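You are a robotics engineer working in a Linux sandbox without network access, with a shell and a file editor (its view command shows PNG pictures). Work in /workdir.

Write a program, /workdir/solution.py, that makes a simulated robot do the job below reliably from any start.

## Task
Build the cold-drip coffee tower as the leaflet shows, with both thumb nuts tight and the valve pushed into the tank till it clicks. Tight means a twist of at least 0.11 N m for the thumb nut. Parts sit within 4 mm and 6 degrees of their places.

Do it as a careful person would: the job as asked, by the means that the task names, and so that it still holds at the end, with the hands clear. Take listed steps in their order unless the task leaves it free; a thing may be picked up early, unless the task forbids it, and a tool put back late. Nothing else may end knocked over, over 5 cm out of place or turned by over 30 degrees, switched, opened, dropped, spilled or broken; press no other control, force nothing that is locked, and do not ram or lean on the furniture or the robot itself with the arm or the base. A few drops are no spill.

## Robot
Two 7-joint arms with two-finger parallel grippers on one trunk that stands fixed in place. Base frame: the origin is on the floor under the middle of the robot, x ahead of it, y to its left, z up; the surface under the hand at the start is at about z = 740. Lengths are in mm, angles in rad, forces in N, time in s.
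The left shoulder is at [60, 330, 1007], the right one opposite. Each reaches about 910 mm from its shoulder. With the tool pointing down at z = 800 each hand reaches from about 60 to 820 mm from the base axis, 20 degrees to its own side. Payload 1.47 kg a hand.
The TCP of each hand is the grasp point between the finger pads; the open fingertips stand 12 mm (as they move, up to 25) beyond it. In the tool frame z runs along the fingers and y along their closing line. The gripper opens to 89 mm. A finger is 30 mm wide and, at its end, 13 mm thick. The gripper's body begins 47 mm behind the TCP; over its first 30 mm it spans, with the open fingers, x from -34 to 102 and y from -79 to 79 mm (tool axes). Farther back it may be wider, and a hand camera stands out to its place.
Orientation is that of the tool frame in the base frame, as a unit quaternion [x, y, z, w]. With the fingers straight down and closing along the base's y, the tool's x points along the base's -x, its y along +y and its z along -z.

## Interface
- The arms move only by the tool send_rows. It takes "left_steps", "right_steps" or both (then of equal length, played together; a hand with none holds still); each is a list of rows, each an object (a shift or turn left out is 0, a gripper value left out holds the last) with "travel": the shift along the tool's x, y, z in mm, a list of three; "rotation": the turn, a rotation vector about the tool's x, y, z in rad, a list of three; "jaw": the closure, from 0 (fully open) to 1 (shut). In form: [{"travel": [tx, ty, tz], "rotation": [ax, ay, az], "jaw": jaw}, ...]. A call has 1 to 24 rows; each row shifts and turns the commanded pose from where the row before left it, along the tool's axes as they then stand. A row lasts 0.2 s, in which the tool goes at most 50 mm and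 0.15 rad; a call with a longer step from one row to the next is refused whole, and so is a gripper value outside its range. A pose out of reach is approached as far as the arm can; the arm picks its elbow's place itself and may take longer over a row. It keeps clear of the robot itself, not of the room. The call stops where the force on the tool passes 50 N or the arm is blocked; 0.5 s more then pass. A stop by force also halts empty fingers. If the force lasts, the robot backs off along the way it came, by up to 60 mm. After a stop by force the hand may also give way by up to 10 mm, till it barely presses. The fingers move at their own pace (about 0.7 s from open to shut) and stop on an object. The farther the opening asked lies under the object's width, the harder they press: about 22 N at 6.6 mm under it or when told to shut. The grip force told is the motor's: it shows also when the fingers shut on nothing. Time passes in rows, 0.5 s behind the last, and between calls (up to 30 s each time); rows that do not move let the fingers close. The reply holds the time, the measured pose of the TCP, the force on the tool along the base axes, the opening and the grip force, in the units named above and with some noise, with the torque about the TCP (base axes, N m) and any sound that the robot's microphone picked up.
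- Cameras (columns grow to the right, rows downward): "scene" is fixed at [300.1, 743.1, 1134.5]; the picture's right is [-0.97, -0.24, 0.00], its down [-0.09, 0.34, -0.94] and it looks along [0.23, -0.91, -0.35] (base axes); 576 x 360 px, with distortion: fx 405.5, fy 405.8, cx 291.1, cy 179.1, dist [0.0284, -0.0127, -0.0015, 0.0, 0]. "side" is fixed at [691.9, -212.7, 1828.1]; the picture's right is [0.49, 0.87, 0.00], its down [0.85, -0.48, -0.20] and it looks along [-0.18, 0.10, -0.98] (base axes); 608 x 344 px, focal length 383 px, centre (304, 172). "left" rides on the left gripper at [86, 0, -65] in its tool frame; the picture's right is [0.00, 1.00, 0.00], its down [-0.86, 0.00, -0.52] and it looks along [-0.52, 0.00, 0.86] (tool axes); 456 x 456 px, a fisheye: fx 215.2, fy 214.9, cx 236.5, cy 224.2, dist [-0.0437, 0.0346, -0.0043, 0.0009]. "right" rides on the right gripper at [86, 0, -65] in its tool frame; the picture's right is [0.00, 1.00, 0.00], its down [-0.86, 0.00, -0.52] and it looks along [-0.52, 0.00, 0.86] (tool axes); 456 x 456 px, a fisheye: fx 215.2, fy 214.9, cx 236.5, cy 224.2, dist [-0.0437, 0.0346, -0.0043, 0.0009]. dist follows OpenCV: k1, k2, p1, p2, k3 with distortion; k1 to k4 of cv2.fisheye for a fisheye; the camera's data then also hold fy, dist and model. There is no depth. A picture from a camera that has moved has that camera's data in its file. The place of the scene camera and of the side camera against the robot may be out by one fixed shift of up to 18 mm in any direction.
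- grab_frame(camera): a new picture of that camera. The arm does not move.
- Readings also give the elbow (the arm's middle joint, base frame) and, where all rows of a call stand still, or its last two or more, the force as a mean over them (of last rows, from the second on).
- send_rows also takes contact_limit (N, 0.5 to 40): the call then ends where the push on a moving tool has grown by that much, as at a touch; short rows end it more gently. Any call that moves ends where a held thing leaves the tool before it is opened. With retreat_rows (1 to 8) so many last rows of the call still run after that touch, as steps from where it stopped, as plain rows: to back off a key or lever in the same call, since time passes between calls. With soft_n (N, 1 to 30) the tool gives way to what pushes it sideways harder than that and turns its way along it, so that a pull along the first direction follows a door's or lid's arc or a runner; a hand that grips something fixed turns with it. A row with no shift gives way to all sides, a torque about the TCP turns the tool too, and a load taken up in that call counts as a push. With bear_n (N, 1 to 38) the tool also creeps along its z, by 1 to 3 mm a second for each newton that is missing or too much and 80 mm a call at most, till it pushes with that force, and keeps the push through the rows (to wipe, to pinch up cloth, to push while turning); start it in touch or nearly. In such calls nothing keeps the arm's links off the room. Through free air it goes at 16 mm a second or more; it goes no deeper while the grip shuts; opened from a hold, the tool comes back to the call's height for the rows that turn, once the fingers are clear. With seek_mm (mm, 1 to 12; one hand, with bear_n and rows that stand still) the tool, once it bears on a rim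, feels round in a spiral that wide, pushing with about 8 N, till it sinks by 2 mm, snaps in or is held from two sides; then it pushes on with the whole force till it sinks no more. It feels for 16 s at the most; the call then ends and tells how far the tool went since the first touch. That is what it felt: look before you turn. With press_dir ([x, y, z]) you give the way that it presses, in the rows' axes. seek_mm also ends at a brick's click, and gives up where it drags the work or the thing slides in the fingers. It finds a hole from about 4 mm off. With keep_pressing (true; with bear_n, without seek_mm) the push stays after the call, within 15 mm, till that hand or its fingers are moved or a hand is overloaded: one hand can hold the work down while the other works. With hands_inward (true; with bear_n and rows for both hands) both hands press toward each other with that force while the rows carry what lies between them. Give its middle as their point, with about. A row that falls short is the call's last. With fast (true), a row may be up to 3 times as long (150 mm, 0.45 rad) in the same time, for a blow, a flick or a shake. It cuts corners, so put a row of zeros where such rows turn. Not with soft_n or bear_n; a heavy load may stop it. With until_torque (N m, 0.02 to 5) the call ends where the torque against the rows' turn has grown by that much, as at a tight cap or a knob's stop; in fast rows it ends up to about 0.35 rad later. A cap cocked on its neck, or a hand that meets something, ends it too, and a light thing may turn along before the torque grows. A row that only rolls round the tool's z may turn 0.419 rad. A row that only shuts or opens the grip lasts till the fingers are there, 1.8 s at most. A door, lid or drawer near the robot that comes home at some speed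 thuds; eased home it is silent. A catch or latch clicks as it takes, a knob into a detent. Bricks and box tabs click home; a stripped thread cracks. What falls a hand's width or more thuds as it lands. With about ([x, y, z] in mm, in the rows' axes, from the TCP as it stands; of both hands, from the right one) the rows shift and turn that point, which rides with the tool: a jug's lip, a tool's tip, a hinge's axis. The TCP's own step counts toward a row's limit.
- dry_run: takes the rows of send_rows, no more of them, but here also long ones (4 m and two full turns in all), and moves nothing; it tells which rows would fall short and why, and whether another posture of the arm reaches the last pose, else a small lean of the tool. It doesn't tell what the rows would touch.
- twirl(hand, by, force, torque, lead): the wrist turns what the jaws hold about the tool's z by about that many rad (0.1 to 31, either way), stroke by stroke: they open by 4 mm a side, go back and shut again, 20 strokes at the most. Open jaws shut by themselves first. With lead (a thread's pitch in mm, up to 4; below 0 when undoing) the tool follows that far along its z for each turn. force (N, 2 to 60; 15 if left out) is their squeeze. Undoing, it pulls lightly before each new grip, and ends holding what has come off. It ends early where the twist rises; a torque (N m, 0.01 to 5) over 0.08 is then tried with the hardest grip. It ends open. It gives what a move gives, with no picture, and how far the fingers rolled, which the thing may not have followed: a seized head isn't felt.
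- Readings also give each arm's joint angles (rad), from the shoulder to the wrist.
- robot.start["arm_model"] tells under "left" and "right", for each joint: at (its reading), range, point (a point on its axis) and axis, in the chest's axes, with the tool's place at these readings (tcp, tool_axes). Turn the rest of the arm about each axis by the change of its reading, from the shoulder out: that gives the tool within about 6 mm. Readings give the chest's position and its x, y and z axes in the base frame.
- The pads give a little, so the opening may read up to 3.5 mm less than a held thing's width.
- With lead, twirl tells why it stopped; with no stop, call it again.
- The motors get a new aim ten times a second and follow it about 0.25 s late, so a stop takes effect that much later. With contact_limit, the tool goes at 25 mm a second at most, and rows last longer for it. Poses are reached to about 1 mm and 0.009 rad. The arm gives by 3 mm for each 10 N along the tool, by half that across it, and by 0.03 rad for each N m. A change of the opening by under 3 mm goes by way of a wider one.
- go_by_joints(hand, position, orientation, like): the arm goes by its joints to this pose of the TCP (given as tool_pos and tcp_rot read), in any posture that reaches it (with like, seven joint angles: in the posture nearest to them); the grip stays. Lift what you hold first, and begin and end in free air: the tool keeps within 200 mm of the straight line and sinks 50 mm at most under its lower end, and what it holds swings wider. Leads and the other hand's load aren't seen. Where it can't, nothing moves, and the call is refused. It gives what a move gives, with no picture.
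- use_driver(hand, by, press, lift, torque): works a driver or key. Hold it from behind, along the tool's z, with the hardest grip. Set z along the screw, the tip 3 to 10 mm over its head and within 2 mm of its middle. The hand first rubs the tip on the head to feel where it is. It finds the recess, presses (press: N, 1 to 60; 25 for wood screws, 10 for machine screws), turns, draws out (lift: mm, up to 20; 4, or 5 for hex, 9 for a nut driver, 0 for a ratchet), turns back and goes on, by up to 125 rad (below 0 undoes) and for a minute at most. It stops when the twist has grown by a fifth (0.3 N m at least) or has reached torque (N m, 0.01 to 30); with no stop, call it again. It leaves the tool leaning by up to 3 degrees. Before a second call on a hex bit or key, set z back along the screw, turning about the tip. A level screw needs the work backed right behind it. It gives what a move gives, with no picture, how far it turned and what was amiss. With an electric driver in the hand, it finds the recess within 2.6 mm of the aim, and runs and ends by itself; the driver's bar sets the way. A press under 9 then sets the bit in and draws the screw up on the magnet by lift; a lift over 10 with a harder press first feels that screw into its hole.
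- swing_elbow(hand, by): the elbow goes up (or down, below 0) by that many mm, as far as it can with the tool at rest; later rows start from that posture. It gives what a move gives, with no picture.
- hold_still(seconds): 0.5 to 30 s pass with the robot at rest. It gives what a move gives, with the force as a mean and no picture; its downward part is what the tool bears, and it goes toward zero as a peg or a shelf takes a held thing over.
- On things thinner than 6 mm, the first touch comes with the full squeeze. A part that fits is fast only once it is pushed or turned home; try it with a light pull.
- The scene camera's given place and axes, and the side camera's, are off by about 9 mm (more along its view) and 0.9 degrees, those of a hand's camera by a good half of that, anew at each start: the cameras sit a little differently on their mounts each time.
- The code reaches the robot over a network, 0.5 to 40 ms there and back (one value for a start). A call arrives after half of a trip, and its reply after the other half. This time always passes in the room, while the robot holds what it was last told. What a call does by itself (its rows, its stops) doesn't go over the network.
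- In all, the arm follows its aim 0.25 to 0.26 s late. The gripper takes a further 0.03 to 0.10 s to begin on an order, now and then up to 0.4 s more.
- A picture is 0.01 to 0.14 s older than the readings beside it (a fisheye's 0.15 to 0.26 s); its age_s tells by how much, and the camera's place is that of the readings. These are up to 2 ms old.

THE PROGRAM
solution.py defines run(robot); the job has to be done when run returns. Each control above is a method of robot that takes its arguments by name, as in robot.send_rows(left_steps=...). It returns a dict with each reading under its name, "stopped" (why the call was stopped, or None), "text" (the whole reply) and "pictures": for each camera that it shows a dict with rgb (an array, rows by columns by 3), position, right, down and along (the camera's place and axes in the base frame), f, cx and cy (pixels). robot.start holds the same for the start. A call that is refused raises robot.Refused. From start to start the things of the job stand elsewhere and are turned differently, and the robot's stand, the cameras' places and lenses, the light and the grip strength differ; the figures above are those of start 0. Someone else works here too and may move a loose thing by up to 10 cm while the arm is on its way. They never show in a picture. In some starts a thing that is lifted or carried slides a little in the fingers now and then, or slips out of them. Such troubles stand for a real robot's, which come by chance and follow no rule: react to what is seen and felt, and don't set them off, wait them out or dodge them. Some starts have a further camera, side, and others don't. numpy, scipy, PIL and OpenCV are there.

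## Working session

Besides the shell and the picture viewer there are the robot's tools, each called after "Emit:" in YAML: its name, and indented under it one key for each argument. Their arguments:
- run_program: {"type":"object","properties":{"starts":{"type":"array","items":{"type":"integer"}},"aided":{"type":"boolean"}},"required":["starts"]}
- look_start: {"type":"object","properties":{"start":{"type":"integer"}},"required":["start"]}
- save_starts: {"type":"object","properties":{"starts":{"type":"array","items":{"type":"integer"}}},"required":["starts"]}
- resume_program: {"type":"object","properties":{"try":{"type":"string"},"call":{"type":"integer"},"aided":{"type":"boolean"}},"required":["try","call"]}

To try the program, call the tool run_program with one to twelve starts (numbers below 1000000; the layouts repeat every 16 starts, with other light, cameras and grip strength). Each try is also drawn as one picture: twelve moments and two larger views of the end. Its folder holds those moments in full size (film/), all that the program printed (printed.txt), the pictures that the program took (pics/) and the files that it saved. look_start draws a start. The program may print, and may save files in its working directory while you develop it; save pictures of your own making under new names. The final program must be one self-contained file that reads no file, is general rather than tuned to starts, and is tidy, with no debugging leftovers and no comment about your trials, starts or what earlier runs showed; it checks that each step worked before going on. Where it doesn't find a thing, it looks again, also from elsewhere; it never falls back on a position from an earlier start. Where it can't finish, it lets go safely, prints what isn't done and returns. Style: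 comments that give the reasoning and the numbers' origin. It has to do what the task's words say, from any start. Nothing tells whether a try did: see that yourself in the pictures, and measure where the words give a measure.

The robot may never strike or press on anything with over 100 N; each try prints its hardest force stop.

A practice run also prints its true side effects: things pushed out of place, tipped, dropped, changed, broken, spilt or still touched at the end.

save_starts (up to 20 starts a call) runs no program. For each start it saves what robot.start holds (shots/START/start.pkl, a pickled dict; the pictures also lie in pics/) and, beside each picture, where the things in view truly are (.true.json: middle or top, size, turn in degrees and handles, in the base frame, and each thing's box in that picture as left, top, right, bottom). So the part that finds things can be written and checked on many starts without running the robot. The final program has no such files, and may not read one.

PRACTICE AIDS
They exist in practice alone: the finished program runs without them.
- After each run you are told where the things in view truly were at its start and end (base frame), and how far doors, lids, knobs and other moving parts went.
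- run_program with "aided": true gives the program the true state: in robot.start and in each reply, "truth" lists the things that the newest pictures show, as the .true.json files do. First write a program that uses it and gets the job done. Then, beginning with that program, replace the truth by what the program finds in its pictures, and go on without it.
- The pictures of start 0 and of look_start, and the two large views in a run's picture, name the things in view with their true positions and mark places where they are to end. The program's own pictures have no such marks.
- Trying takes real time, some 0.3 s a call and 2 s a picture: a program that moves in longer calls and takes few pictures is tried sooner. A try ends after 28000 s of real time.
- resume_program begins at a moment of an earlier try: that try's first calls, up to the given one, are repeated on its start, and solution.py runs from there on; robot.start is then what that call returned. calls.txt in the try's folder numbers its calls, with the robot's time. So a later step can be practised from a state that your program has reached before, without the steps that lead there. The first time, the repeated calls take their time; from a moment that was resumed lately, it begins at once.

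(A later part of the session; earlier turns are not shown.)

```bash
cd /workdir; cat src/30_arm.py src/40_world.py
```

```text
# ------------------------------------------------------------------ the arms

JAW_OPEN = 88.9     # what the opening reads at its widest
REACH = 641.0       # upper arm and forearm add up to 648 mm; the rest is kept for small corrections
TOUCH = 4.0         # N that count as a touch; the force reading scatters by 0.7 N
FALLEN_SHORT = 9.0  # a miss beyond the arm's error of 2 mm at the hand's rim, and its give under a touch or a load
TOOL_DOWN = pitch(math.pi)        # fingers down, camera on the robot's side


def finger_tip(gap):
    """How far the tips stand beyond the TCP: 12 mm when open, and they swing on links of 55 mm."""
    return math.sqrt(55.0 ** 2 - (35.5 - (JAW_OPEN - gap) / 2) ** 2) - 30.0


def hand_balls(gap):
    """The gripper as balls (x, y, z, radius) in the tool frame: (fingers, body).

    The sizes are those of the robot's description, and where that is silent, measured in pictures of the hand.
    """
    tip, fingers, body = finger_tip(gap), [], []
    for side in (-1, 1):
        fingers += [(x, side * (gap / 2 + 3.2), tip - 3 - back, 3.2)
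                    for x in (-12, -4, 4, 12) for back in (0, 8, 16, 24, 32)]
        fingers += [(x, side * (gap / 2 + 7), tip - back, 6.5) for x in (-4, 4) for back in (10, 20, 30)]
        body += [(x, side * (gap / 2 + 12), tip - 46, 11) for x in (-5, 5)]
        body += [(0, side * (gap / 2 + 21), tip - 58, 11), (0, side * 70, -56, 13), (0, side * 68, -74, 15)]
        body += [(x, side * y, -63, 16) for x in (-15, 0, 15) for y in (11, 34)]
        body += [(0, side * 12, -92, 35)]
    body += [(0, 0, -125, 39), (0, 0, -160, 42), (0, 0, -200, 46), (0, 0, -250, 52)]
    body += [(-46, 0, -95, 18), (-46, 0, -110, 18)]                                     # plug box
    body += [(93, 0, -81, 21), (45, 0, -116, 7), (57, 0, -108, 7), (69, 0, -101, 7)]    # camera, bracket
    return np.array(fingers, float), np.array(body, float)


def hand_outline(gap):
    """What the hand's own camera sees of it, as the corners of some boxes in the tool frame."""
    tip, half = finger_tip(gap), gap / 2
    boxes = [((-15, 15), (half, half + 7), (tip - 38, tip)), ((-8, 8), (half, half + 14), (tip - 38, tip - 3)),
             ((-16, 16), (half + 1, half + 24), (tip - 58, tip - 36)),
             ((-20, 20), (half - 8, half + 32), (-75, tip - 52))]
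    # The body comes in strips, since a fisheye bends its long edge.
    boxes += [((-30, 33), (y, y + 12.5), (-110, -47)) for y in np.arange(0, 50, 12.5)]
    return [np.array(list(itertools.product(x, np.multiply(y, side), z))) for x, y, z in boxes for side in (-1, 1)]


class Arm:
    """One arm: its kinematics, its last readings and its plain moves."""

    def __init__(self, robot, side, readings):
        self.robot, self.side, self.readings = robot, side, readings
        model = robot.start["arm_model"][side]
        chest = np.eye(4)
        chest[:3, :3] = np.array(robot.start["chest axes"]).T
        chest[:3, 3] = robot.start["chest position"]
        self.at = np.array(model["at"])
        self.low, self.high = np.array(model["range"]).T
        self.points = carry(chest, np.array(model["point"]))
        self.axes = unit(np.array(model["axis"]) @ chest[:3, :3].T)
        tool = np.eye(4)
        tool[:3, :3] = Rotation.from_matrix(np.array(model["tool_axes"]).T).as_matrix()
        tool[:3, 3] = model["tcp"]
        self.tool_at = chest @ tool
        self.shoulder = self.points[0]
        self.aim = self.tool        # the commanded pose, which rows add to
        self.load = self.grip = None        # the thing held, and its pose in the tool frame
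        self.fallen = None                  # a load that was lost and has not been looked for yet
        self.clicked = False                # whether a catch was heard since this was last reset

    def read(self, name):
        return self.readings[f"{self.side}_{name}"]

    @property
    def tool(self):
        return pose(self.read("tool_pos"), Rotation.from_quat(self.read("tcp_rot")).as_rotvec())

    @property
    def joints(self):
        return np.array(self.read("joint angles"))

    @property
    def gap(self):
        return self.read("finger_gap")

    def forward(self, joints):
        """Tool poses, and each joint's point and axis, for a stack of postures."""
        count = len(joints)
        turn, shift = np.tile(np.eye(3), (count, 1, 1)), np.zeros((count, 3))
        points, axes = np.empty((count, 7, 3)), np.empty((count, 7, 3))
        for i in range(7):
            points[:, i], axes[:, i] = turn @ self.points[i] + shift, turn @ self.axes[i]
            cross = np.cross(np.eye(3), self.axes[i])
            angle = (joints[:, i] - self.at[i])[:, None, None]
            turn = turn @ (np.eye(3) + np.sin(angle) * cross + (1 - np.cos(angle)) * (cross @ cross))
            shift = points[:, i] - turn @ self.points[i]
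        moved = np.tile(np.eye(4), (count, 1, 1))
        moved[:, :3, :3], moved[:, :3, 3] = turn, shift
        return moved @ self.tool_at, points, axes

    def stretch(self, tools):
        """The least distance of the wrist from the shoulder for some tool poses.

        By the arm's model the wrist lies 247 mm behind the TCP and 76 mm off the tool's axis.
        """
        away = self.shoulder - tools[..., :3, 3] + 247 * tools[..., :3, 2]
        along = np.sum(away * tools[..., :3, 2], -1)
        return np.hypot(np.sqrt(np.sum(away ** 2, -1) - along ** 2) - 76, along)

    def solve(self, tools, seeds=None):
        """Postures for a stack of tool poses, and which of them are sound.

        Without seeds the elbow is drawn upward, away from the things on the table.
        Sound means: reached, off the joint limits and short of full stretch.
        """
        if seeds is None:
            away = tools[:, :3, 3] - 150 * tools[:, :3, 2] - self.shoulder
            joints = np.tile([0.0, 0.2, 0.0, 1.8, 0.0, 1.2, 0.0], (len(tools), 1))
            joints[:, 0] = np.arctan2(away[:, 1], away[:, 0]) * np.sign(self.axes[0, 2])
            reached, _, axes = self.forward(joints)
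            twist = np.swapaxes(reached[:, :3, :3], 1, 2) @ tools[:, :3, :3]
            joints[:, 6] = (np.arctan2(twist[:, 1, 0] - twist[:, 0, 1], twist[:, 0, 0] + twist[:, 1, 1])
                            * np.sum(axes[:, 6] * reached[:, :3, 2], 1))
            pulls = [0.02] * 12 + [0.002] * 6 + [0.0] * 12
        else:
            joints, pulls = np.array(np.broadcast_to(seeds, (len(tools), 7))), [0.0] * 14
        # Damped least squares, with 300 mm counting as much as 1 rad; the pull draws the rolling joints toward 0.
        liking = np.array([0.0, 0.0, 1.0, 0.0, 0.15, 0.0, 0.1])
        for pull in pulls:
            reached, points, axes = self.forward(joints)
            miss = np.hstack([(tools - reached)[:, :3, 3] / 300, turn_between(reached, tools)])
            rates = np.concatenate([np.cross(axes, reached[:, None, :3, 3] - points) / 300, axes], 2)
            normal = rates @ np.swapaxes(rates, 1, 2) + np.diag(pull * liking + 1e-3)
            step = np.linalg.solve(normal, rates @ miss[..., None] - (pull * liking * joints)[..., None])[..., 0]
            step *= np.minimum(1, 0.4 / (np.abs(step).max(1, keepdims=True) + 1e-9))
            joints = np.clip(joints + step, self.low + 0.12, self.high - 0.12)
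        stretch = np.linalg.norm(points[:, 4] - self.shoulder, axis=1)
        return joints, (np.abs(miss).max(1) < 2e-3) & (stretch < REACH) & (np.abs(joints[:, 2]) < 1.5)

    def link_balls(self, points, axes):
        """Upper arm, forearm and wrist as balls, from the joints' points and axes: (centres, radii)."""
        elbow, wrist = points[:, 3:4], points[:, 4:5]
        straight = elbow + np.array([[0.0], [0.2], [0.4]]) * (wrist - elbow)
        # Pictures from above show the elbow's housing and the forearm bent outward; the arms mirror each other.
        axes = axes * np.sign(self.shoulder[1])
        back, out, radii = np.array([(0, -8, 56), (0, 62, 54), (55, 70, 42), (110, 64, 40), (160, 35, 45)]).T
        bent = wrist + back[:, None] * axes[:, 4:5] + out[:, None] * axes[:, 5:6]
        centres = np.hstack([(self.shoulder + elbow) / 2, elbow + 55 * axes[:, 3:4], straight, bent])
        return centres, np.r_[70.0, 65, 75, 68, 58, radii]

    def call(self, name, **arguments):
        reply = getattr(self.robot, name)(**arguments)
        self.readings.update(reply)
        self.clicked |= bool(re.search("heard:.*(click|snap)", reply["text"]))
        # The opening reads up to 3.5 mm under the width of what is held.
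        if self.load and self.gap < self.load.kind.width - 5:
            self.fallen, self.load, self.aim = self.load, None, self.tool
            self.fallen.pose = self.tool @ self.grip
            raise Slip(f"the {self.fallen.kind.name} has left the fingers")
        return reply

    def play(self, poses, **options):
        """Plays one row to each of some poses."""
        rows, before = [], self.aim
        for after in poses:
            step = inverse(before) @ after
            rows.append({"travel": step[:3, 3].tolist(),
                         "rotation": Rotation.from_matrix(step[:3, :3]).as_rotvec().tolist()})
            before = after
        calls = math.ceil(len(rows) / 24)
        for i in range(calls):
            some = rows[i * len(rows) // calls:(i + 1) * len(rows) // calls]
            reply = self.call("send_rows", **{f"{self.side}_steps": some}, **options)
            if reply["stopped"]:
                break
        if reply["stopped"] or sweep(self.tool, before) > FALLEN_SHORT:
            self.aim = self.tool        # the robot goes on from where the tool stands
        elif "contact_limit" in options:
            self.aim = before
        else:
            # Each move ends about 0.5 mm and 0.002 rad off at random, so only a part of that miss is taken to last.
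            miss = inverse(before) @ self.tool
            self.aim = before @ pose(0.3 * miss[:3, 3], 0.4 * turn_between(np.eye(4), miss))
        return reply

    def line(self, target, step=30.0, **options):
        """Moves the tool straight to a pose, in rows of at most step mm."""
        return self.play(steps_between(self.aim, target, step), **options)

    def feel(self, target, force=TOUCH):
        """Moves the tool slowly toward a pose till the force on it has grown by so much."""
        way = unit((target - self.aim)[:3, 3])
        reply = self.line(target, 4, contact_limit=force)
        if reply["stopped"]:
            # At a touch the commanded pose stays on the line, as far along as the tool got.
            self.aim = shifted(target, way * (way @ (self.tool - target)[:3, 3]))
        return reply

    def follow(self, postures, target, step):
        """Leads the tool along straight lines of the joints, and at last exactly to the target."""
        poses = []
        for first, last in zip(postures, postures[1:]):
            tools = self.forward(np.linspace(first, last, 101))[0]
            # A row may turn 0.15 rad; the last two rows of a line are half as long, for the corner.
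            rows = np.maximum(np.linalg.norm(np.diff(tools[:, :3, 3], axis=0), axis=1) / step,
                              np.linalg.norm(turn_between(tools[:-1], tools[1:]), axis=1) / 0.13)
            rows = np.append(0, np.cumsum(rows + 1e-6))
            count = math.ceil(rows[-1])
            shares = np.interp(np.r_[0.5, 1:count, count - 0.5, count] / count, rows / rows[-1], np.linspace(0, 1, 101))
            poses += list(self.forward(first + shares[:, None] * (last - first))[0])
        poses = steps_between(self.aim, poses[0], step) + poses[1:-1]
        return self.play(poses + steps_between(poses[-1], target, step))

    def adopt(self, joints):
        """Takes up a planned posture at the present pose; the tool swings on the way, so it needs free air."""
        try:
            self.call("go_by_joints", hand=self.side, position=self.aim[:3, 3].tolist(), like=joints.tolist(),
                      orientation=Rotation.from_matrix(self.aim[:3, :3]).as_quat().tolist())
        except self.robot.Refused:
            pass        # the posture that it has serves as long as the moves don't fall short

    def open_to(self, gap):
        closure = float(np.clip(1 - gap / JAW_OPEN, 0, 1))
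        return self.call("send_rows", **{f"{self.side}_steps": [{"jaw": closure}]})


# ------------------------------------------------------------------ the world and ways through it

TRAVEL_ROOM = 16.0      # mm kept free on fast ways: the arm cuts corners, and far things are known to 3 mm
TRUNK = 140.0           # the bench that carries the arms, and their feet on it, end at this x
ABOVE_LOOSE = 155.0     # a TCP that high passes over the tallest loose thing, the valve of 131 mm in its holder


class World:
    """The things that have been seen, as obstacles over the table."""

    def __init__(self, things=()):
        self.things = list(things)
        self.front = 0.0        # x of the boards' near edges; the table ends just before them
        self.dead_ends = []     # tool poses at which a grasp has failed

    def of_kind(self, *kinds):
        return [thing for thing in self.things if thing.kind in kinds]

    def clearance(self, centres, radii, skip=(), most=60.0):
        """The least distance of each set of balls (n x k x 3) from the table and the things."""
        radii = np.broadcast_to(radii, centres.shape[:2])
        lows, highs = (np.moveaxis(centres, 2, 0) + sign * radii for sign in (-1, 1))
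        low, high = lows.min(2), highs.max(2)
        best = np.minimum(low[2] - TABLE, most)
        for thing in self.things:
            # Only such balls count as are nearer to the thing's box than to anything so far.
            corners, margin = carry(thing.pose, thing.kind.skin)[..., None], np.maximum(best, 0)
            least, greatest = corners.min(0) - margin, corners.max(0) + margin
            sets = np.flatnonzero(((low < greatest) & (high > least)).all(0))
            if thing not in skip and len(sets):
                near = (lows[:, sets] < greatest[:, sets, None]) & (highs[:, sets] > least[:, sets, None])
                i, j = np.nonzero(near.all(0))
                local = carry(inverse(thing.pose), centres[sets[i], j])
                np.minimum.at(best, sets[i], thing.kind.distance(local) - radii[sets[i], j])
        return best

    def room_for(self, tools, balls, skip=()):
        """Clearance of balls (x, y, z, radius) that ride on each of some poses; the robot's trunk counts too."""
        flat, rooms = tools.reshape(-1, 4, 4), [[]]
        for i in range(0, len(flat), 600):
            centres = carry(flat[i:i + 600], balls[:, :3])
            trunk = (centres[..., 0] - balls[:, 3]).min(1) - TRUNK
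            rooms.append(np.minimum(self.clearance(centres, balls[:, 3], skip, most=30.0), trunk))
        return np.concatenate(rooms).reshape(tools.shape[:-2])

    def room_for_arm(self, arm, joints):
        """Clearance of the whole arm with its load, in each of some postures."""
        tools, points, axes = arm.forward(joints)
        balls, skip = np.vstack(hand_balls(arm.gap)), ()
        if arm.load:
            balls, skip = np.vstack([balls, arm.load.kind.balls(arm.grip)]), (arm.load,)
        links = self.clearance(*arm.link_balls(points, axes), skip, most=30.0)
        return np.minimum(self.room_for(tools, balls, skip), links)

    def route(self, arm, goal):
        """Postures, joined by straight lines of the joints, that take the arm to a posture unharmed."""
        ends = np.array([arm.joints, goal])
        rooms, tools = self.room_for_arm(arm, ends), arm.forward(ends)[0]

        def free(joints):
            """Which postures have room enough; near a tight end, it need only grow with the way from there."""
            needed = (rooms - 2 + 0.15 * sweep(arm.forward(joints)[0][:, None], tools)).min(1)
            return self.room_for_arm(arm, joints) > np.minimum(needed, TRAVEL_ROOM)

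        plain = apart(*tools) < 120 or not arm.load and tools[:, 2, 3].min() > TABLE + ABOVE_LOOSE
        if plain and self.cheapest_way(arm, ends, np.array([[0, 1]]), free):
            return ends
        for count in (200, 700):
            nodes = self.waypoints(arm, ends, count)
            nodes = np.vstack([ends, nodes[free(nodes)]])
            places = arm.forward(nodes)[0]
            spans = sweep(places[:, None], places[None]) + 40 * np.abs(nodes[:, None] - nodes[None]).max(-1)
            pairs = {(min(i, j), max(i, j)) for i, row in enumerate(spans) for j in np.argsort(row)[1:10]}
            way = self.cheapest_way(arm, nodes, np.array(sorted(pairs | {(0, 1)})), free)
            if way:
                # A second search among the way's own nodes cuts its needless corners.
                nodes = nodes[[0, 1] + way[1:-1]]
                return nodes[self.cheapest_way(arm, nodes, np.transpose(np.triu_indices(len(nodes), 1)), free)]
        raise Setback("there is no free way for the arm")

    @staticmethod
    def waypoints(arm, ends, count):
        """Postures scattered along the line between two end postures, and some straight above these."""
        random = np.random.default_rng(count)
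        places = arm.forward(ends)[0][:, :3, 3]
        along, turned = np.clip(random.uniform(-0.15, 1.15, (2, count, 1)), 0, 1)
        turned = (along + turned * 0.6 - 0.3).clip(0, 1)
        spots = places[0] + along * (places[1] - places[0]) + random.normal(0, 45 + count / 10, (count, 3))
        spots[:, 2] = places[:, 2].min() + random.uniform(0, 1, count) ** 1.7 * (1230 - places[:, 2].min())
        heights = np.multiply.outer(np.arange(25, 330, 25), UP)
        spots = np.vstack([spots, places[0] + heights, places[1] + heights])
        turned = np.vstack([turned, np.repeat([[0.0], [1.0]], len(heights), 0)])
        seeds = ends[0] + turned * (ends[1] - ends[0])
        tools = arm.forward(seeds)[0]
        tools[:, :3, 3] = spots
        joints, sound = arm.solve(tools, seeds)
        return joints[sound]

    def cheapest_way(self, arm, nodes, pairs, free):
        """The best chain of free edges from node 0 to node 1, as node numbers; empty if there is none.

        A load is best carried low and well over the table, where a fall does the least harm.
        An empty hand is best above all loose things, wherever someone may have put them.
        """
        first, last = nodes[pairs[:, 0]], nodes[pairs[:, 1]]
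        ends = [arm.forward(joints)[0] for joints in (first, (first + last) / 2, last)]
        lengths = sweep(ends[0], ends[1]) + sweep(ends[1], ends[2])
        counts = np.ceil(lengths / 18).astype(int) + 1
        edge = np.repeat(np.arange(len(pairs)), counts)
        share = np.concatenate([(np.arange(n) + 0.5) / n for n in counts])[:, None]
        joints = first[edge] + share * (last - first)[edge]
        blocked = np.concatenate([~free(joints[i:i + 1500]) for i in range(0, len(joints), 1500)])
        tools = arm.forward(joints)[0]
        if arm.load:
            load = (tools @ arm.grip)[:, :3, 3]
            risk = 1 + (load[:, 2] - TABLE) / 50 + np.clip(self.front + 70 - load[:, 0], 0, 120) / 10
        else:
            risk = 1 + np.clip(TABLE + ABOVE_LOOSE - tools[:, 2, 3], 0, 50) / 10
        costs = np.bincount(edge, risk) / counts * lengths + 40
        graph = np.zeros((len(nodes), len(nodes)))
        graph[pairs[:, 0], pairs[:, 1]] = costs * (np.bincount(edge, blocked) == 0)
        before = dijkstra(graph, directed=False, indices=1, return_predecessors=True)[1]
        way = [0]
        while way[-1] != 1 and before[0] >= 0:
            way.append(int(before[way[-1]]))
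        return way if before[0] >= 0 else []
```

```bash
cd /workdir; cat src/45_plan.py src/50_scout.py
```

```text
# ------------------------------------------------------------------ holds, and the ways to and from them

GATE_ROOM = TRAVEL_ROOM + 2
TAKING, LEAVING = 13.0, 7.0     # by how many mm the fingers stand wider than a thing that they come to, or leave
GIVE = 2.5                      # by how many mm the fingertips come closer than the width of what they squeeze
SLANTS = ((0,), (15, -15, 30, -30), (45, -45, 60, -60), (75, -75, 90, -90, 105, -105, 120, -120, 135, -135),
          (150, -150, 165, -165, 180))


def hand(gap):
    """The whole hand as balls; its body is made 2 mm fatter, as it is known less well than the fingers."""
    fingers, body = hand_balls(min(gap, JAW_OPEN))
    return np.vstack([fingers, body + [0, 0, 0, 2]])


def room_from(kind, holds, balls):
    """Clearance between a thing and balls that ride on some poses in its frame."""
    return (kind.distance(carry(holds, balls[:, :3])) - balls[:, 3]).min(-1)


@functools.cache
def holds_of(kind, slant):
    """Tool poses in a kind's frame that grip its waist, pitched by slant degrees; the best come first.

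    Returns them with their merits, and with the number of the upright line that each has its fingertips on.
    """
    waist, tip = kind.waist, finger_tip(kind.width)
    half = waist.half[2]
    # Rolled by 11 degrees, the pads meet a shelf's diagonal squarely; that adds 40 mm of reach, but it may tip.
    lines = np.array(list(itertools.product((0, 5, -5, 9, -9, 15, -15), (0,)) if kind.round
                          else itertools.product((0, 8, -8, 16, -16, 26, -26, 44, -44, 64, -64), (0, 0.19, -0.19))))
    heights = np.arange(max(-half - 5.5, half - 38), half + 10, 1.0 if half < 10 else 2.0)
    line = np.repeat(np.arange(len(lines)), len(heights))
    (x, roll), z = lines[line].T, np.tile(heights, len(lines))
    holds = (pose(waist.centre, np.outer(roll, [1, 0, 0])) @ pose(np.c_[x, 0 * x, z])
             @ pitch(math.radians(slant)) @ TOOL_DOWN @ pose([0, 0, -tip]))
    # The pads, 30 by 38 mm, touch the waist along a line on either side; cover is the length of it in mm.
    touch = np.array([(0, side * waist.half[1], up) for side in (-1, 1) for up in np.arange(0.25 - half, half, 0.5)])
    touch = waist.centre + touch + np.outer(x * (not kind.round), [1, 0, 0])[:, None]
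    across, _, along = np.moveaxis(carry(inverse(holds), touch), -1, 0)
    on_pad = (np.abs(across) < 14) & (along < tip) & (along > tip - 36)
    cover = on_pad.reshape(len(holds), 2, -1).sum(2).min(1) / 2
    aside, depth = ((part * on_pad).sum(1) / (on_pad.sum(1) + 1e-9) for part in (across, tip - along))
    # A hold should outlast a small slide, so the first 16 mm of cover count most, and 9 mm of pad beyond it.
    merits = (np.minimum(cover, 16) + 0.2 * cover + 0.6 * np.minimum(depth, 9) - 0.25 * np.abs(aside)
              - 0.12 * np.abs(x) - 0.08 * abs(slant) - 50 * np.abs(roll))
    good = np.flatnonzero((cover >= 6) & (room_from(kind, holds, hand(kind.width + 5)) > 1.5))
    good = good[np.argsort(-merits[good])]
    return holds[good], merits[good], line[good]


def turns_of(kind, frame):
    """The poses in which a thing looks the same as in one; one of them has its y level."""
    if not kind.round:
        return frame @ spin(np.array([0, math.pi]))
    axis = frame[:3, 2]
    first = math.atan2(axis[1], axis[0]) if lean_of(frame) > 3 else 0.0
    return along_axis(frame[:3, 3], axis) @ spin(first + np.arange(24) * math.pi / 12)


class Visit:
    """How an arm takes or leaves a thing: the tool's pose there, and the two gates at which free travel ends.

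    The empty gate lies back along the fingers, the loaded one straight above. Each has its posture.
    """

    def __init__(self, arm, hold, tools, postures, cost):
        self.arm, self.hold, self.cost, self.merit = arm, hold, cost, 0.0
        self.empty, self.tool, self.loaded = tools
        self.empty_posture, _, self.loaded_posture = postures


def best_visit(world, arm, thing, frames, hold, spare, slack=0.0):
    """The best visit to a thing that is, or is to be, in one of some poses; None if none is free and in reach.

    slack lessens the room asked for: a hold that has been measured must not fail by a hair.
    """
    kind, skip = thing.kind, (thing,)
    opened, shut = hand(kind.width + spare), hand(kind.width - GIVE)
    frames = frames[arm.stretch(frames @ hold) < REACH]
    frames = frames[world.room_for(frames @ hold, np.vstack([opened, shut]), skip) > 1 - 2 * slack]
    if not len(frames):
        return None
    steps = np.outer(np.arange(0, 280, 10), UP)
    backed, lifted = frames[:, None] @ hold @ pose(-steps), pose(steps) @ frames[:, None]
    # Empty hands travel wide open, so a gate has room for that too.
    both = np.vstack([opened, hand(JAW_OPEN)])
    out, up = world.room_for(backed, opened, skip), world.room_for(lifted @ hold, shut, skip)
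    gates = [np.minimum(world.room_for(backed, both, skip), room_from(kind, hold @ pose(-steps), both)),
             np.minimum(up, world.room_for(lifted, kind.balls(np.eye(4)), skip))]
    back, rise = ((room >= GATE_ROOM).argmax(1) for room in gates)
    # At the first step the fingertips may be just above what the thing stands on; from then on it's sideways room.
    room = np.array([min(out[i, 1:back[i] + 2].min(), up[i, 1:rise[i] + 2].min()) for i in range(len(frames))])
    each = np.arange(len(frames))
    tools = np.stack([backed[each, back], frames @ hold, lifted[each, rise] @ hold], 1)
    stretch = arm.stretch(tools).max(1)
    good = np.flatnonzero((back > 0) & (rise > 0) & (room > 2.5 - slack) & (stretch < REACH - 3 + 3 * slack))
    if not len(good):
        return None
    tools, postures, sound, seeds, elbow_room = tools[good], [], True, None, np.inf
    for stage in range(3):
        seeds, reached = arm.solve(tools[:, stage], seeds)
        elbow_room = np.minimum(elbow_room, world.clearance(*arm.link_balls(*arm.forward(seeds)[1:]), skip))
        sound = sound & reached & (elbow_room > GATE_ROOM - 2 * slack)
        postures.append(seeds)
    postures = np.stack(postures, 1)
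    # A board's edge is known to 2 or 3 mm only, so the fingertips should have room even if they were 4 mm fatter.
    fatter = opened + np.sign(opened) * [4, 4, 0, 0]
    foot_room = world.room_for(shifted(tools[:, 1], 3 * UP), fatter, skip)
    # Room counts most; then come a wrist far from its stop, a bent arm, an upright tool and a short way.
    costs = (-np.minimum(room[good], 8) + 1.5 * np.maximum(3 - foot_room, 0) + 0.15 * np.maximum(45 - elbow_room, 0)
             + 8 * np.maximum(np.abs(postures[..., 6]).max(1) - 2.2, 0)
             + 0.1 * np.maximum(stretch[good] - 605, 0) + 3 * tools[:, 1, 2, 2]
             + np.abs(postures[:, 1] - arm.joints)[:, 3:].max(1) + np.where(sound, 0, np.inf))
    for dead_end, turn in itertools.product(world.dead_ends, (0, math.pi)):
        costs += 12 * np.exp(-sweep(tools[:, 1], dead_end @ spin(turn)) / 20)
    best = costs.argmin()
    return Visit(arm, hold, tools[best], postures[best], costs[best]) if sound[best] else None


def plan_carry(world, arms, thing, place, slants=SLANTS[:4]):
    """The visit that takes a thing up in such a way that the same arm can put it in a place; None if there is none."""
    kind = thing.kind
    ends = (turns_of(kind, thing.pose), TAKING), (turns_of(kind, place), LEAVING)
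    for tier in slants:
        options = []
        for slant, arm in itertools.product(tier, arms):
            holds, merits, lines = holds_of(kind, slant)
            # A quick look at the two ends alone sorts out most holds.
            left = np.arange(len(holds))
            for frames, spare in ends:
                tools = frames @ holds[left, None]
                free = arm.stretch(shifted(tools, 20 * UP)) < REACH - 3
                balls = np.vstack([hand(kind.width + spare), hand(kind.width - GIVE)])
                free[free] = world.room_for(tools[free], balls, (thing,)) > 1
                left = left[free.any(1)]
            for i in left[np.sort(np.unique(lines[left], return_index=True)[1])][:3 if kind.round else 8]:
                leave = best_visit(world, arm, thing, ends[1][0], holds[i], LEAVING)
                take = leave and best_visit(world, arm, thing, ends[0][0], holds[i], TAKING)
                if take:
                    # A visit with room and reach to spare costs about -10.
                    take.merit = merits[i] - max(0.0, take.cost + 4)
                    options.append((take.cost + leave.cost - merits[i], take))
        if options:
            return min(options, key=lambda option: option[0])[1]
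    return None


def resting_places(world, arms, thing):
    """Free and level places for a thing to stand upright in; those that both arms reach best come first."""
    kind = thing.kind
    headings = [0.0] if kind.round else np.arange(6) * math.pi / 6
    x, y, z, heading = np.array(list(itertools.product(
        world.front + np.arange(75, 300, 15), np.arange(-360, 361, 15), TABLE + np.array([0, 8]), headings))).T
    places = pose(np.c_[x, y, z], np.outer(heading, UP))
    # Probes 14 mm over its footprint, and a little beyond, must all be just that far from anything.
    footprint = np.unique(np.vstack([kind.skin[:, :2] + 5 * unit(kind.skin[:, :2]), [0, 0]]).round(), axis=0)
    probes = carry(places, np.c_[footprint, np.full(len(footprint), 14)])
    room = world.clearance(probes.reshape(-1, 1, 3), 0.0, (thing,), most=20.0).reshape(len(places), -1)
    places = places[np.abs(room - 14).max(1) < 0.6]
    if kind in SHELVES:
        risers = world.of_kind(SHELF_BOARD)[0].pose @ pose([[x, 0, 20] for x in RISERS], UP * math.pi / 2)
        vacant = world.room_for(shifted(risers, 5 * UP), kind.balls(np.eye(4)), (thing,)) > 4
        places = np.vstack([places, risers[vacant]])
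    tools = shifted(places @ TOOL_DOWN, 40 * UP)
    stretch = np.max([arm.stretch(tools) for arm in arms], 0)
    # With 100 mm of reach to spare an arm can take any hold; from there on room for the hand and a short way count.
    costs = (np.maximum(stretch, REACH - 100) - 2 * world.room_for(tools, hand(JAW_OPEN), (thing,))
             + 0.15 * np.linalg.norm(places[:, :3, 3] - thing.middle, axis=1))
    chosen = []
    for place in places[np.argsort(costs)]:
        if len(chosen) < 8 and all(sweep(place, other) > 50 for other in chosen + [thing.pose]):
            chosen.append(place)
    return chosen


def plan_way(world, arms, thing, seat):
    """How a thing gets to its seat: the visit that takes it up, and the place of a stop on the way; None for none.

    A stop, with a new grip and perhaps the other arm, is worth it where that gives a much better hold.
    """
    kind, origin, lean = thing.kind, thing.pose, lean_of(thing.pose)
    direct = plan_carry(world, arms, thing, seat)
    if direct and (kind not in STEADY or direct.merit > holds_of(kind, 0)[1][0] - 5):
        return direct, None
    stops, least = resting_places(world, arms, thing), direct.merit + 4 if direct else -math.inf
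    for stop in stops[:5 if direct else 8] * (kind in STEADY):
        thing.pose = stop
        onward = plan_carry(world, arms, thing, seat, SLANTS[:2])
        thing.pose = origin
        take = onward and onward.merit > least and plan_carry(world, arms, thing, stop)
        if take and take.merit > least - 4:
            return take, stop
    if direct or not kind.round or lean < 40:
        return direct, None
    # A thing that lies awkwardly is laid down anew, best with its top toward the robot. Close to the table the hand
    # can turn by 105 degrees at most; so one that stands on its head is let go a little past lying, from where it
    # settles on its side or on its foot. Failing that, it is only moved into the open.
    ways = [(heading, lean if lean < 120 else 80) for heading in (-90, 90, 0, 180)] + [(0, lean)] * (lean >= 120)
    for (heading, lean), stop in itertools.product(ways, stops[:3]):
        laid = at_rest(kind, np.array([[*stop[:2, 3], math.radians(heading), 2, math.radians(lean), 0]]), world.things)
        take = (world.room_for(laid, kind.balls(np.eye(4)), (thing,))[0] > 1.5
                and plan_carry(world, arms, thing, laid[0], SLANTS[2:]))
        if take:
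            return take, laid[0]
    return None, None


# ------------------------------------------------------------------ looking around

def zone(name, *solids):
    """An obstacle that stands for what has not been seen yet."""
    return Thing(Kind(name, solids), pose(TABLE * UP))


# Before the first look: anything up to the height of the stand, and of the leaflet farther back.
UNSEEN = zone("unseen", Slab(900, 1800, 0, 255, GLASS, "top", x=750), Slab(600, 1800, 0, 275, GLASS, x=1050))
UNSEEN_LOOSE = zone("unseen loose things", Slab(900, 1800, 0, 132, GLASS, "top", x=700))
WHOLE_TABLE = 240, -720, 1000, 720
CAMERA = np.array([86.0, 0.0, -65.0])       # a hand camera's place in the tool frame
LOOSE = VALVE, NUT, NUT, CHAMBER, CARAFE, TANK, LID, SPREADER, FILTER      # the most striking come first


def over(spot, heading, back, height, tilt=0.0):
    """The tool pose that has its camera at a height, back from a spot against a heading, and looking that way."""
    tool = spin(heading) @ pitch(-math.radians(tilt)) @ TOOL_DOWN
    place = np.array([spot[0] - back * math.cos(heading), spot[1] - back * math.sin(heading), height])
    return shifted(tool, place - tool[:3, :3] @ CAMERA)


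def around(spot, reach):
    return spot[0] - reach, spot[1] - reach, spot[0] + reach, spot[1] + reach


class Scout:
    """Moves the arms through free air, and keeps the world's things up to date with their cameras.

    The fixed cameras are too far off and too coarse for parts of a few millimetres' play.
    """

    def __init__(self, robot):
        self.robot, self.readings = robot, dict(robot.start)
        self.arms = [Arm(robot, side, self.readings) for side in ("left", "right")]
        self.cameras = {arm: Camera(robot.start["pictures"][arm.side]) for arm in self.arms}
        self.world = World()
        self.parked = set()
        self.tower = []         # the stand, and the parts that are in place on it
        self.mirages = []       # things that seemed to be somewhere, and at a close look were not

    def go(self, arm, target, posture):
        """Takes an arm to a pose on a free way; the other arm makes room first."""
        for other in self.arms:
            if other is not arm and other not in self.parked:
                self.park(other)
        self.parked.discard(arm)
        self.travel(arm, target, posture)

    def travel(self, arm, target, posture):
        for _ in range(2):
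            # A load goes at 125 mm/s, an empty hand at 225 mm/s.
            stopped = arm.follow(self.world.route(arm, posture), target, 25 if arm.load else 45)["stopped"]
            if stopped:
                raise Setback(f"the {arm.side} arm was stopped on its way: {stopped}")
            # The robot picks the elbow's place itself, and may so wind the wrist up or let the elbow sink.
            astray = np.abs(arm.joints - posture)[3:].max() > 0.6
            if astray and not arm.load and self.world.room_for_arm(arm, arm.joints[None])[0] > 29:
                arm.adopt(posture)
            if sweep(arm.tool, target) < FALLEN_SHORT:
                return
        raise Setback(f"the {arm.side} arm fell short of its goal")

    def park(self, arm):
        """Takes an arm to its own side and near its shoulder, out of the other's way and higher than the tower."""
        side = np.sign(arm.shoulder[1])
        target = pose([270, side * 470, 1130]) @ spin(side * math.radians(120)) @ TOOL_DOWN
        self.travel(arm, target, arm.solve(target[None])[0][0])
        self.parked.add(arm)

    def view(self, arm):
        # A fisheye's picture is up to 0.26 s old, and the arm takes as long to come to rest.
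        arm.call("hold_still", seconds=0.5)
        picture = self.robot.grab_frame(camera=arm.side)["pictures"][arm.side]
        view = View(self.cameras[arm], picture, arm.tool, arm.gap)
        if view.camera.white is not None:
            view.develop(arm.load and Thing(arm.load.kind, arm.grip))
        return view

    def view_from(self, arm, choices):
        """A view from the first of some poses that is in reach and high over all things, in a list; or none."""
        choices = np.array(choices)
        postures, sound = arm.solve(choices)
        rooms = np.minimum(self.world.room_for_arm(arm, postures), World([UNSEEN_LOOSE]).room_for_arm(arm, postures))
        for i in np.flatnonzero(sound & (rooms > GATE_ROOM) & (np.abs(postures[:, 6]) < 2.8)):
            self.go(arm, choices[i], postures[i])
            return [self.view(arm)]
        return []

    def bearing(self, spot, arm=None):
        """An arm, if none is given the one nearer to a spot, and the heading from its shoulder there."""
        arm = arm or min(self.arms, key=lambda arm: np.linalg.norm(arm.shoulder[:2] - spot[:2]))
        return arm, math.atan2(spot[1] - arm.shoulder[1], spot[0] - arm.shoulder[0])

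    def high_ring(self, spot, arm=None):
        """Six views all round a spot from above everything. Their tilts differ, which the calibration needs."""
        (arm, bearing), views = self.bearing(spot, arm), []
        for heading, tilt, back in zip(range(30, 360, 60), (15, -15, 0, -15, 15, 0), (200, 110, 140, 100, 190, 170)):
            tool = over(spot, bearing + math.radians(heading), back, 0.0, tilt)
            views += self.view_from(arm, [shifted(tool, (height - tool[2, 3]) * UP) for height in (1060, 1085, 1120)])
        return views

    def low_ring(self, spot, headings=(325, 255, 180, 105, 35)):
        """Views all round a spot from as low as the loose things allow."""
        (arm, bearing), views = self.bearing(spot), []
        changes = sorted(itertools.product((0, -15, 15, -30, 30), (0, -50, 40, -100), (0, 40, 80, 130)),
                         key=lambda change: np.abs(change) @ [1.5, 1, 1])
        for heading in headings:
            views += self.view_from(arm, [over(spot, bearing + math.radians(heading + turn), 130 + back, 975 + up)
                                          for turn, back, up in changes])
        return views

    def boards(self):
        """The middles of the two boards and the spot between them, and the area in which parts may lie."""
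        boards = self.world.of_kind(GLASS_BOARD, SHELF_BOARD)
        corners = np.vstack([carry(board.pose, board.kind.skin) for board in boards])
        (near, right, _), (far, left, _) = corners.min(0), corners.max(0)
        return np.linspace(boards[0].middle, boards[1].middle, 3), (near - 50, right - 130, far + 130, left + 130)

    def survey(self):
        """Calibrates the cameras, and finds first the large things from high up and then the small ones."""
        world = self.world
        for arm in self.arms:
            arm.line(shifted(arm.aim, max(0.0, 1075 - arm.aim[2, 3]) * UP))
        world.things, views = [UNSEEN], []
        # Each arm looks at its half of the table, in the middle of its reach.
        for arm, spot in zip(self.arms, ((530, 150), (530, -300))):
            ring = self.high_ring(np.array(spot))
            self.cameras[arm].calibrate(ring)
            for view in ring:
                view.develop()
            views += ring
        large = []
        for kind in GLASS_BOARD, SHELF_BOARD, STAND, OAK_SHELF, BLACK_SHELF, LEAFLET, TRAY:
            thing = find(kind, views, large, WHOLE_TABLE)
            for spot in (580, -100), (480, 330), (480, -450):
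                if not thing and kind is not TRAY:      # the tray stands aside, and only matters where it shows
                    views += self.high_ring(np.array(spot))
                    thing = find(kind, views, large, WHOLE_TABLE)
            if not thing and kind is not TRAY:
                raise Missing(kind)
            large += [thing] if thing else []
        world.things, self.tower = large, large[2:3]
        # The shelf board looks the same either way round, but for the risers that the shelves hide.
        if carry(inverse(large[1].pose), large[3].middle[None] / 2 + large[4].middle / 2)[0, 0] < 0:
            large[1].pose = large[1].pose @ spin(math.pi)
        for camera in self.cameras.values():
            refine_mount(camera, views, large[:5], large)
        spots, area = self.boards()
        world.front = area[0] + 50
        views += self.low_ring(spots[0]) + self.low_ring(spots[1], (40, 140, 220, 320)) + self.low_ring(spots[2])
        found = [self.take_in(find(kind, views, world.things, area)) for kind in LOOSE]
        for kind, thing in zip(LOOSE, found):
            if not thing:
                self.search(kind)

    def take_in(self, thing):
        self.world.things += [thing] if thing else []
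        return thing

    def search(self, kind, near=None):
        """Looks for a thing whose place is unknown: first near a spot, then all over the table and on the shelves."""
        (spots, area), views = self.boards(), []
        rounds = [([near], around(near, 190), CLEAR)] if near is not None else []
        rounds += [(spots + [-50, 0, 0], area, CLEAR), (spots + [110, 0, 0], area, SURE),
                   (spots * [1, 1.6, 1], WHOLE_TABLE, SURE)]
        for spots, area, least in rounds:
            for spot in spots:
                views += self.low_ring(spot, (340, 290, 215, 145, 70, 20)) if kind.round else self.high_ring(spot)
            thing = find(kind, views, self.world.things, area, least, self.mirages)
            if not thing and kind.round:
                if area is rounds[0][1] and any(part.kind in SHELVES for part in self.tower):
                    views += self.high_ring(self.tower[0].middle)
                finds = (find_on(shelf, kind, views, self.world.things) for shelf in self.world.of_kind(*SHELVES))
                thing = next(filter(None, finds), None)
            if self.take_in(thing):
                return thing
        self.mirages.clear()
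        raise Missing(kind)

    def glance(self, arm, thing):
        """Three close views of a thing: from where the hand stands, and from two free places beside that."""
        home, views = arm.aim, [self.view(arm)]
        moves = np.array(list(itertools.product((0, -45), (-50, 0, 50), (0, -40), (-0.8, 0, 0.8))))
        choices = home @ pose(moves[:, :3], np.outer(moves[:, 3], UP))
        postures, sound = arm.solve(choices, arm.joints)
        sound &= self.world.room_for_arm(arm, postures) > TRAVEL_ROOM
        # The hand and its load fill the same part of every picture, so the first one tells what they would hide.
        points = carry(thing.pose, thing.kind.edges[:, :3])
        shown = views[0].cells(carry(home @ inverse(choices), points))[2].mean(1)
        eyes, taken = carry(choices, CAMERA[None])[:, 0], [views[0].pose[:3, 3]]
        for _ in range(2):
            novelty = np.linalg.norm(eyes[:, None] - taken, axis=2).min(1)
            worth = sound * (shown + 0.2) * np.minimum(novelty, 75) / np.linalg.norm(eyes - thing.middle, axis=1)
            best = worth.argmax()
            if worth[best] > 0:
                self.go(arm, choices[best], postures[best])
                views.append(self.view(arm))
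                taken.append(eyes[best])
        return views

    def confirm(self, thing, views):
        """Whether close views show a loose thing about where it was; if so, its pose is measured anew."""
        mark, seen = find_close(thing, views, [other for other in self.world.things if other is not thing])
        if mark > SURE:
            thing.pose = seen.pose
        else:
            self.mirages.append(Thing(thing.kind, thing.pose))
        return mark > SURE

    def find_again(self, thing, views=()):
        """Brings up to date the place of a thing that has been moved or has fallen."""
        print(f"Looking for the {thing.kind.name} again.")
        self.world.things.remove(thing)
        area = around(thing.middle, 130)        # it may have been moved by 10 cm, and have toppled
        seen = len(views) > 2 and find(thing.kind, views, self.world.things, area, CLEAR, self.mirages)
        seen = self.take_in(seen) or self.search(thing.kind, thing.middle)
        self.world.things[self.world.things.index(seen)], thing.pose = thing, seen.pose

    def strays(self, views):
        """The loose things of which some views should give a good sight, and show nothing."""
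        strays = []
        for thing in self.world.of_kind(*LOOSE, *SHELVES):
            # Good views show seven tenths of it from 330 mm, or all of it from twice as far.
            good = best_views(thing, views, self.world.things, least=0.7 ** 2 / 330)
            if len(good) > 1 and thing not in self.tower:
                trial = Thing(thing.kind, thing.pose)
                others = [other for other in self.world.things if other is not thing]
                fit([trial], good, others, FLAT)
                # A holder may hide a thing's colour, so its edges alone must fail to match as well.
                if (certainty(trial, good, others, thing.kind.key.colour != PALE) < 0.4 * SURE
                        and certainty(trial, good, others, by_colour=False) < SURE):
                    strays.append(thing)
        return strays

    def check_tower(self, arm, views, host):
        """Measures the tower's place anew, and that of one part within its play. Tells if it is about where it was."""
        stand, loose = self.tower[0], [thing for thing in self.world.things if thing not in self.tower]
        mark, seen = find_tower(self.tower, views, loose)
        if mark < SURE:
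            views = self.high_ring(stand.middle, arm)
            mark, seen = find_tower(self.tower, views, loose)
        if mark < SURE:
            raise Missing(STAND)
        stayed, move = sweep(stand.pose, seen.pose) < 12, seen.pose @ inverse(stand.pose)
        for thing in self.tower:
            thing.pose = move @ thing.pose
        if host is not stand:
            fit([host], views, self.world.things, (1, 1, 0.3, 0.01, 0.01, 0.01), reaches=(1.5, 1.2, 1))
        return stayed

    def check_stand(self):
        stand = self.tower[0]
        self.check_tower(None, self.high_ring(stand.middle), stand)
```

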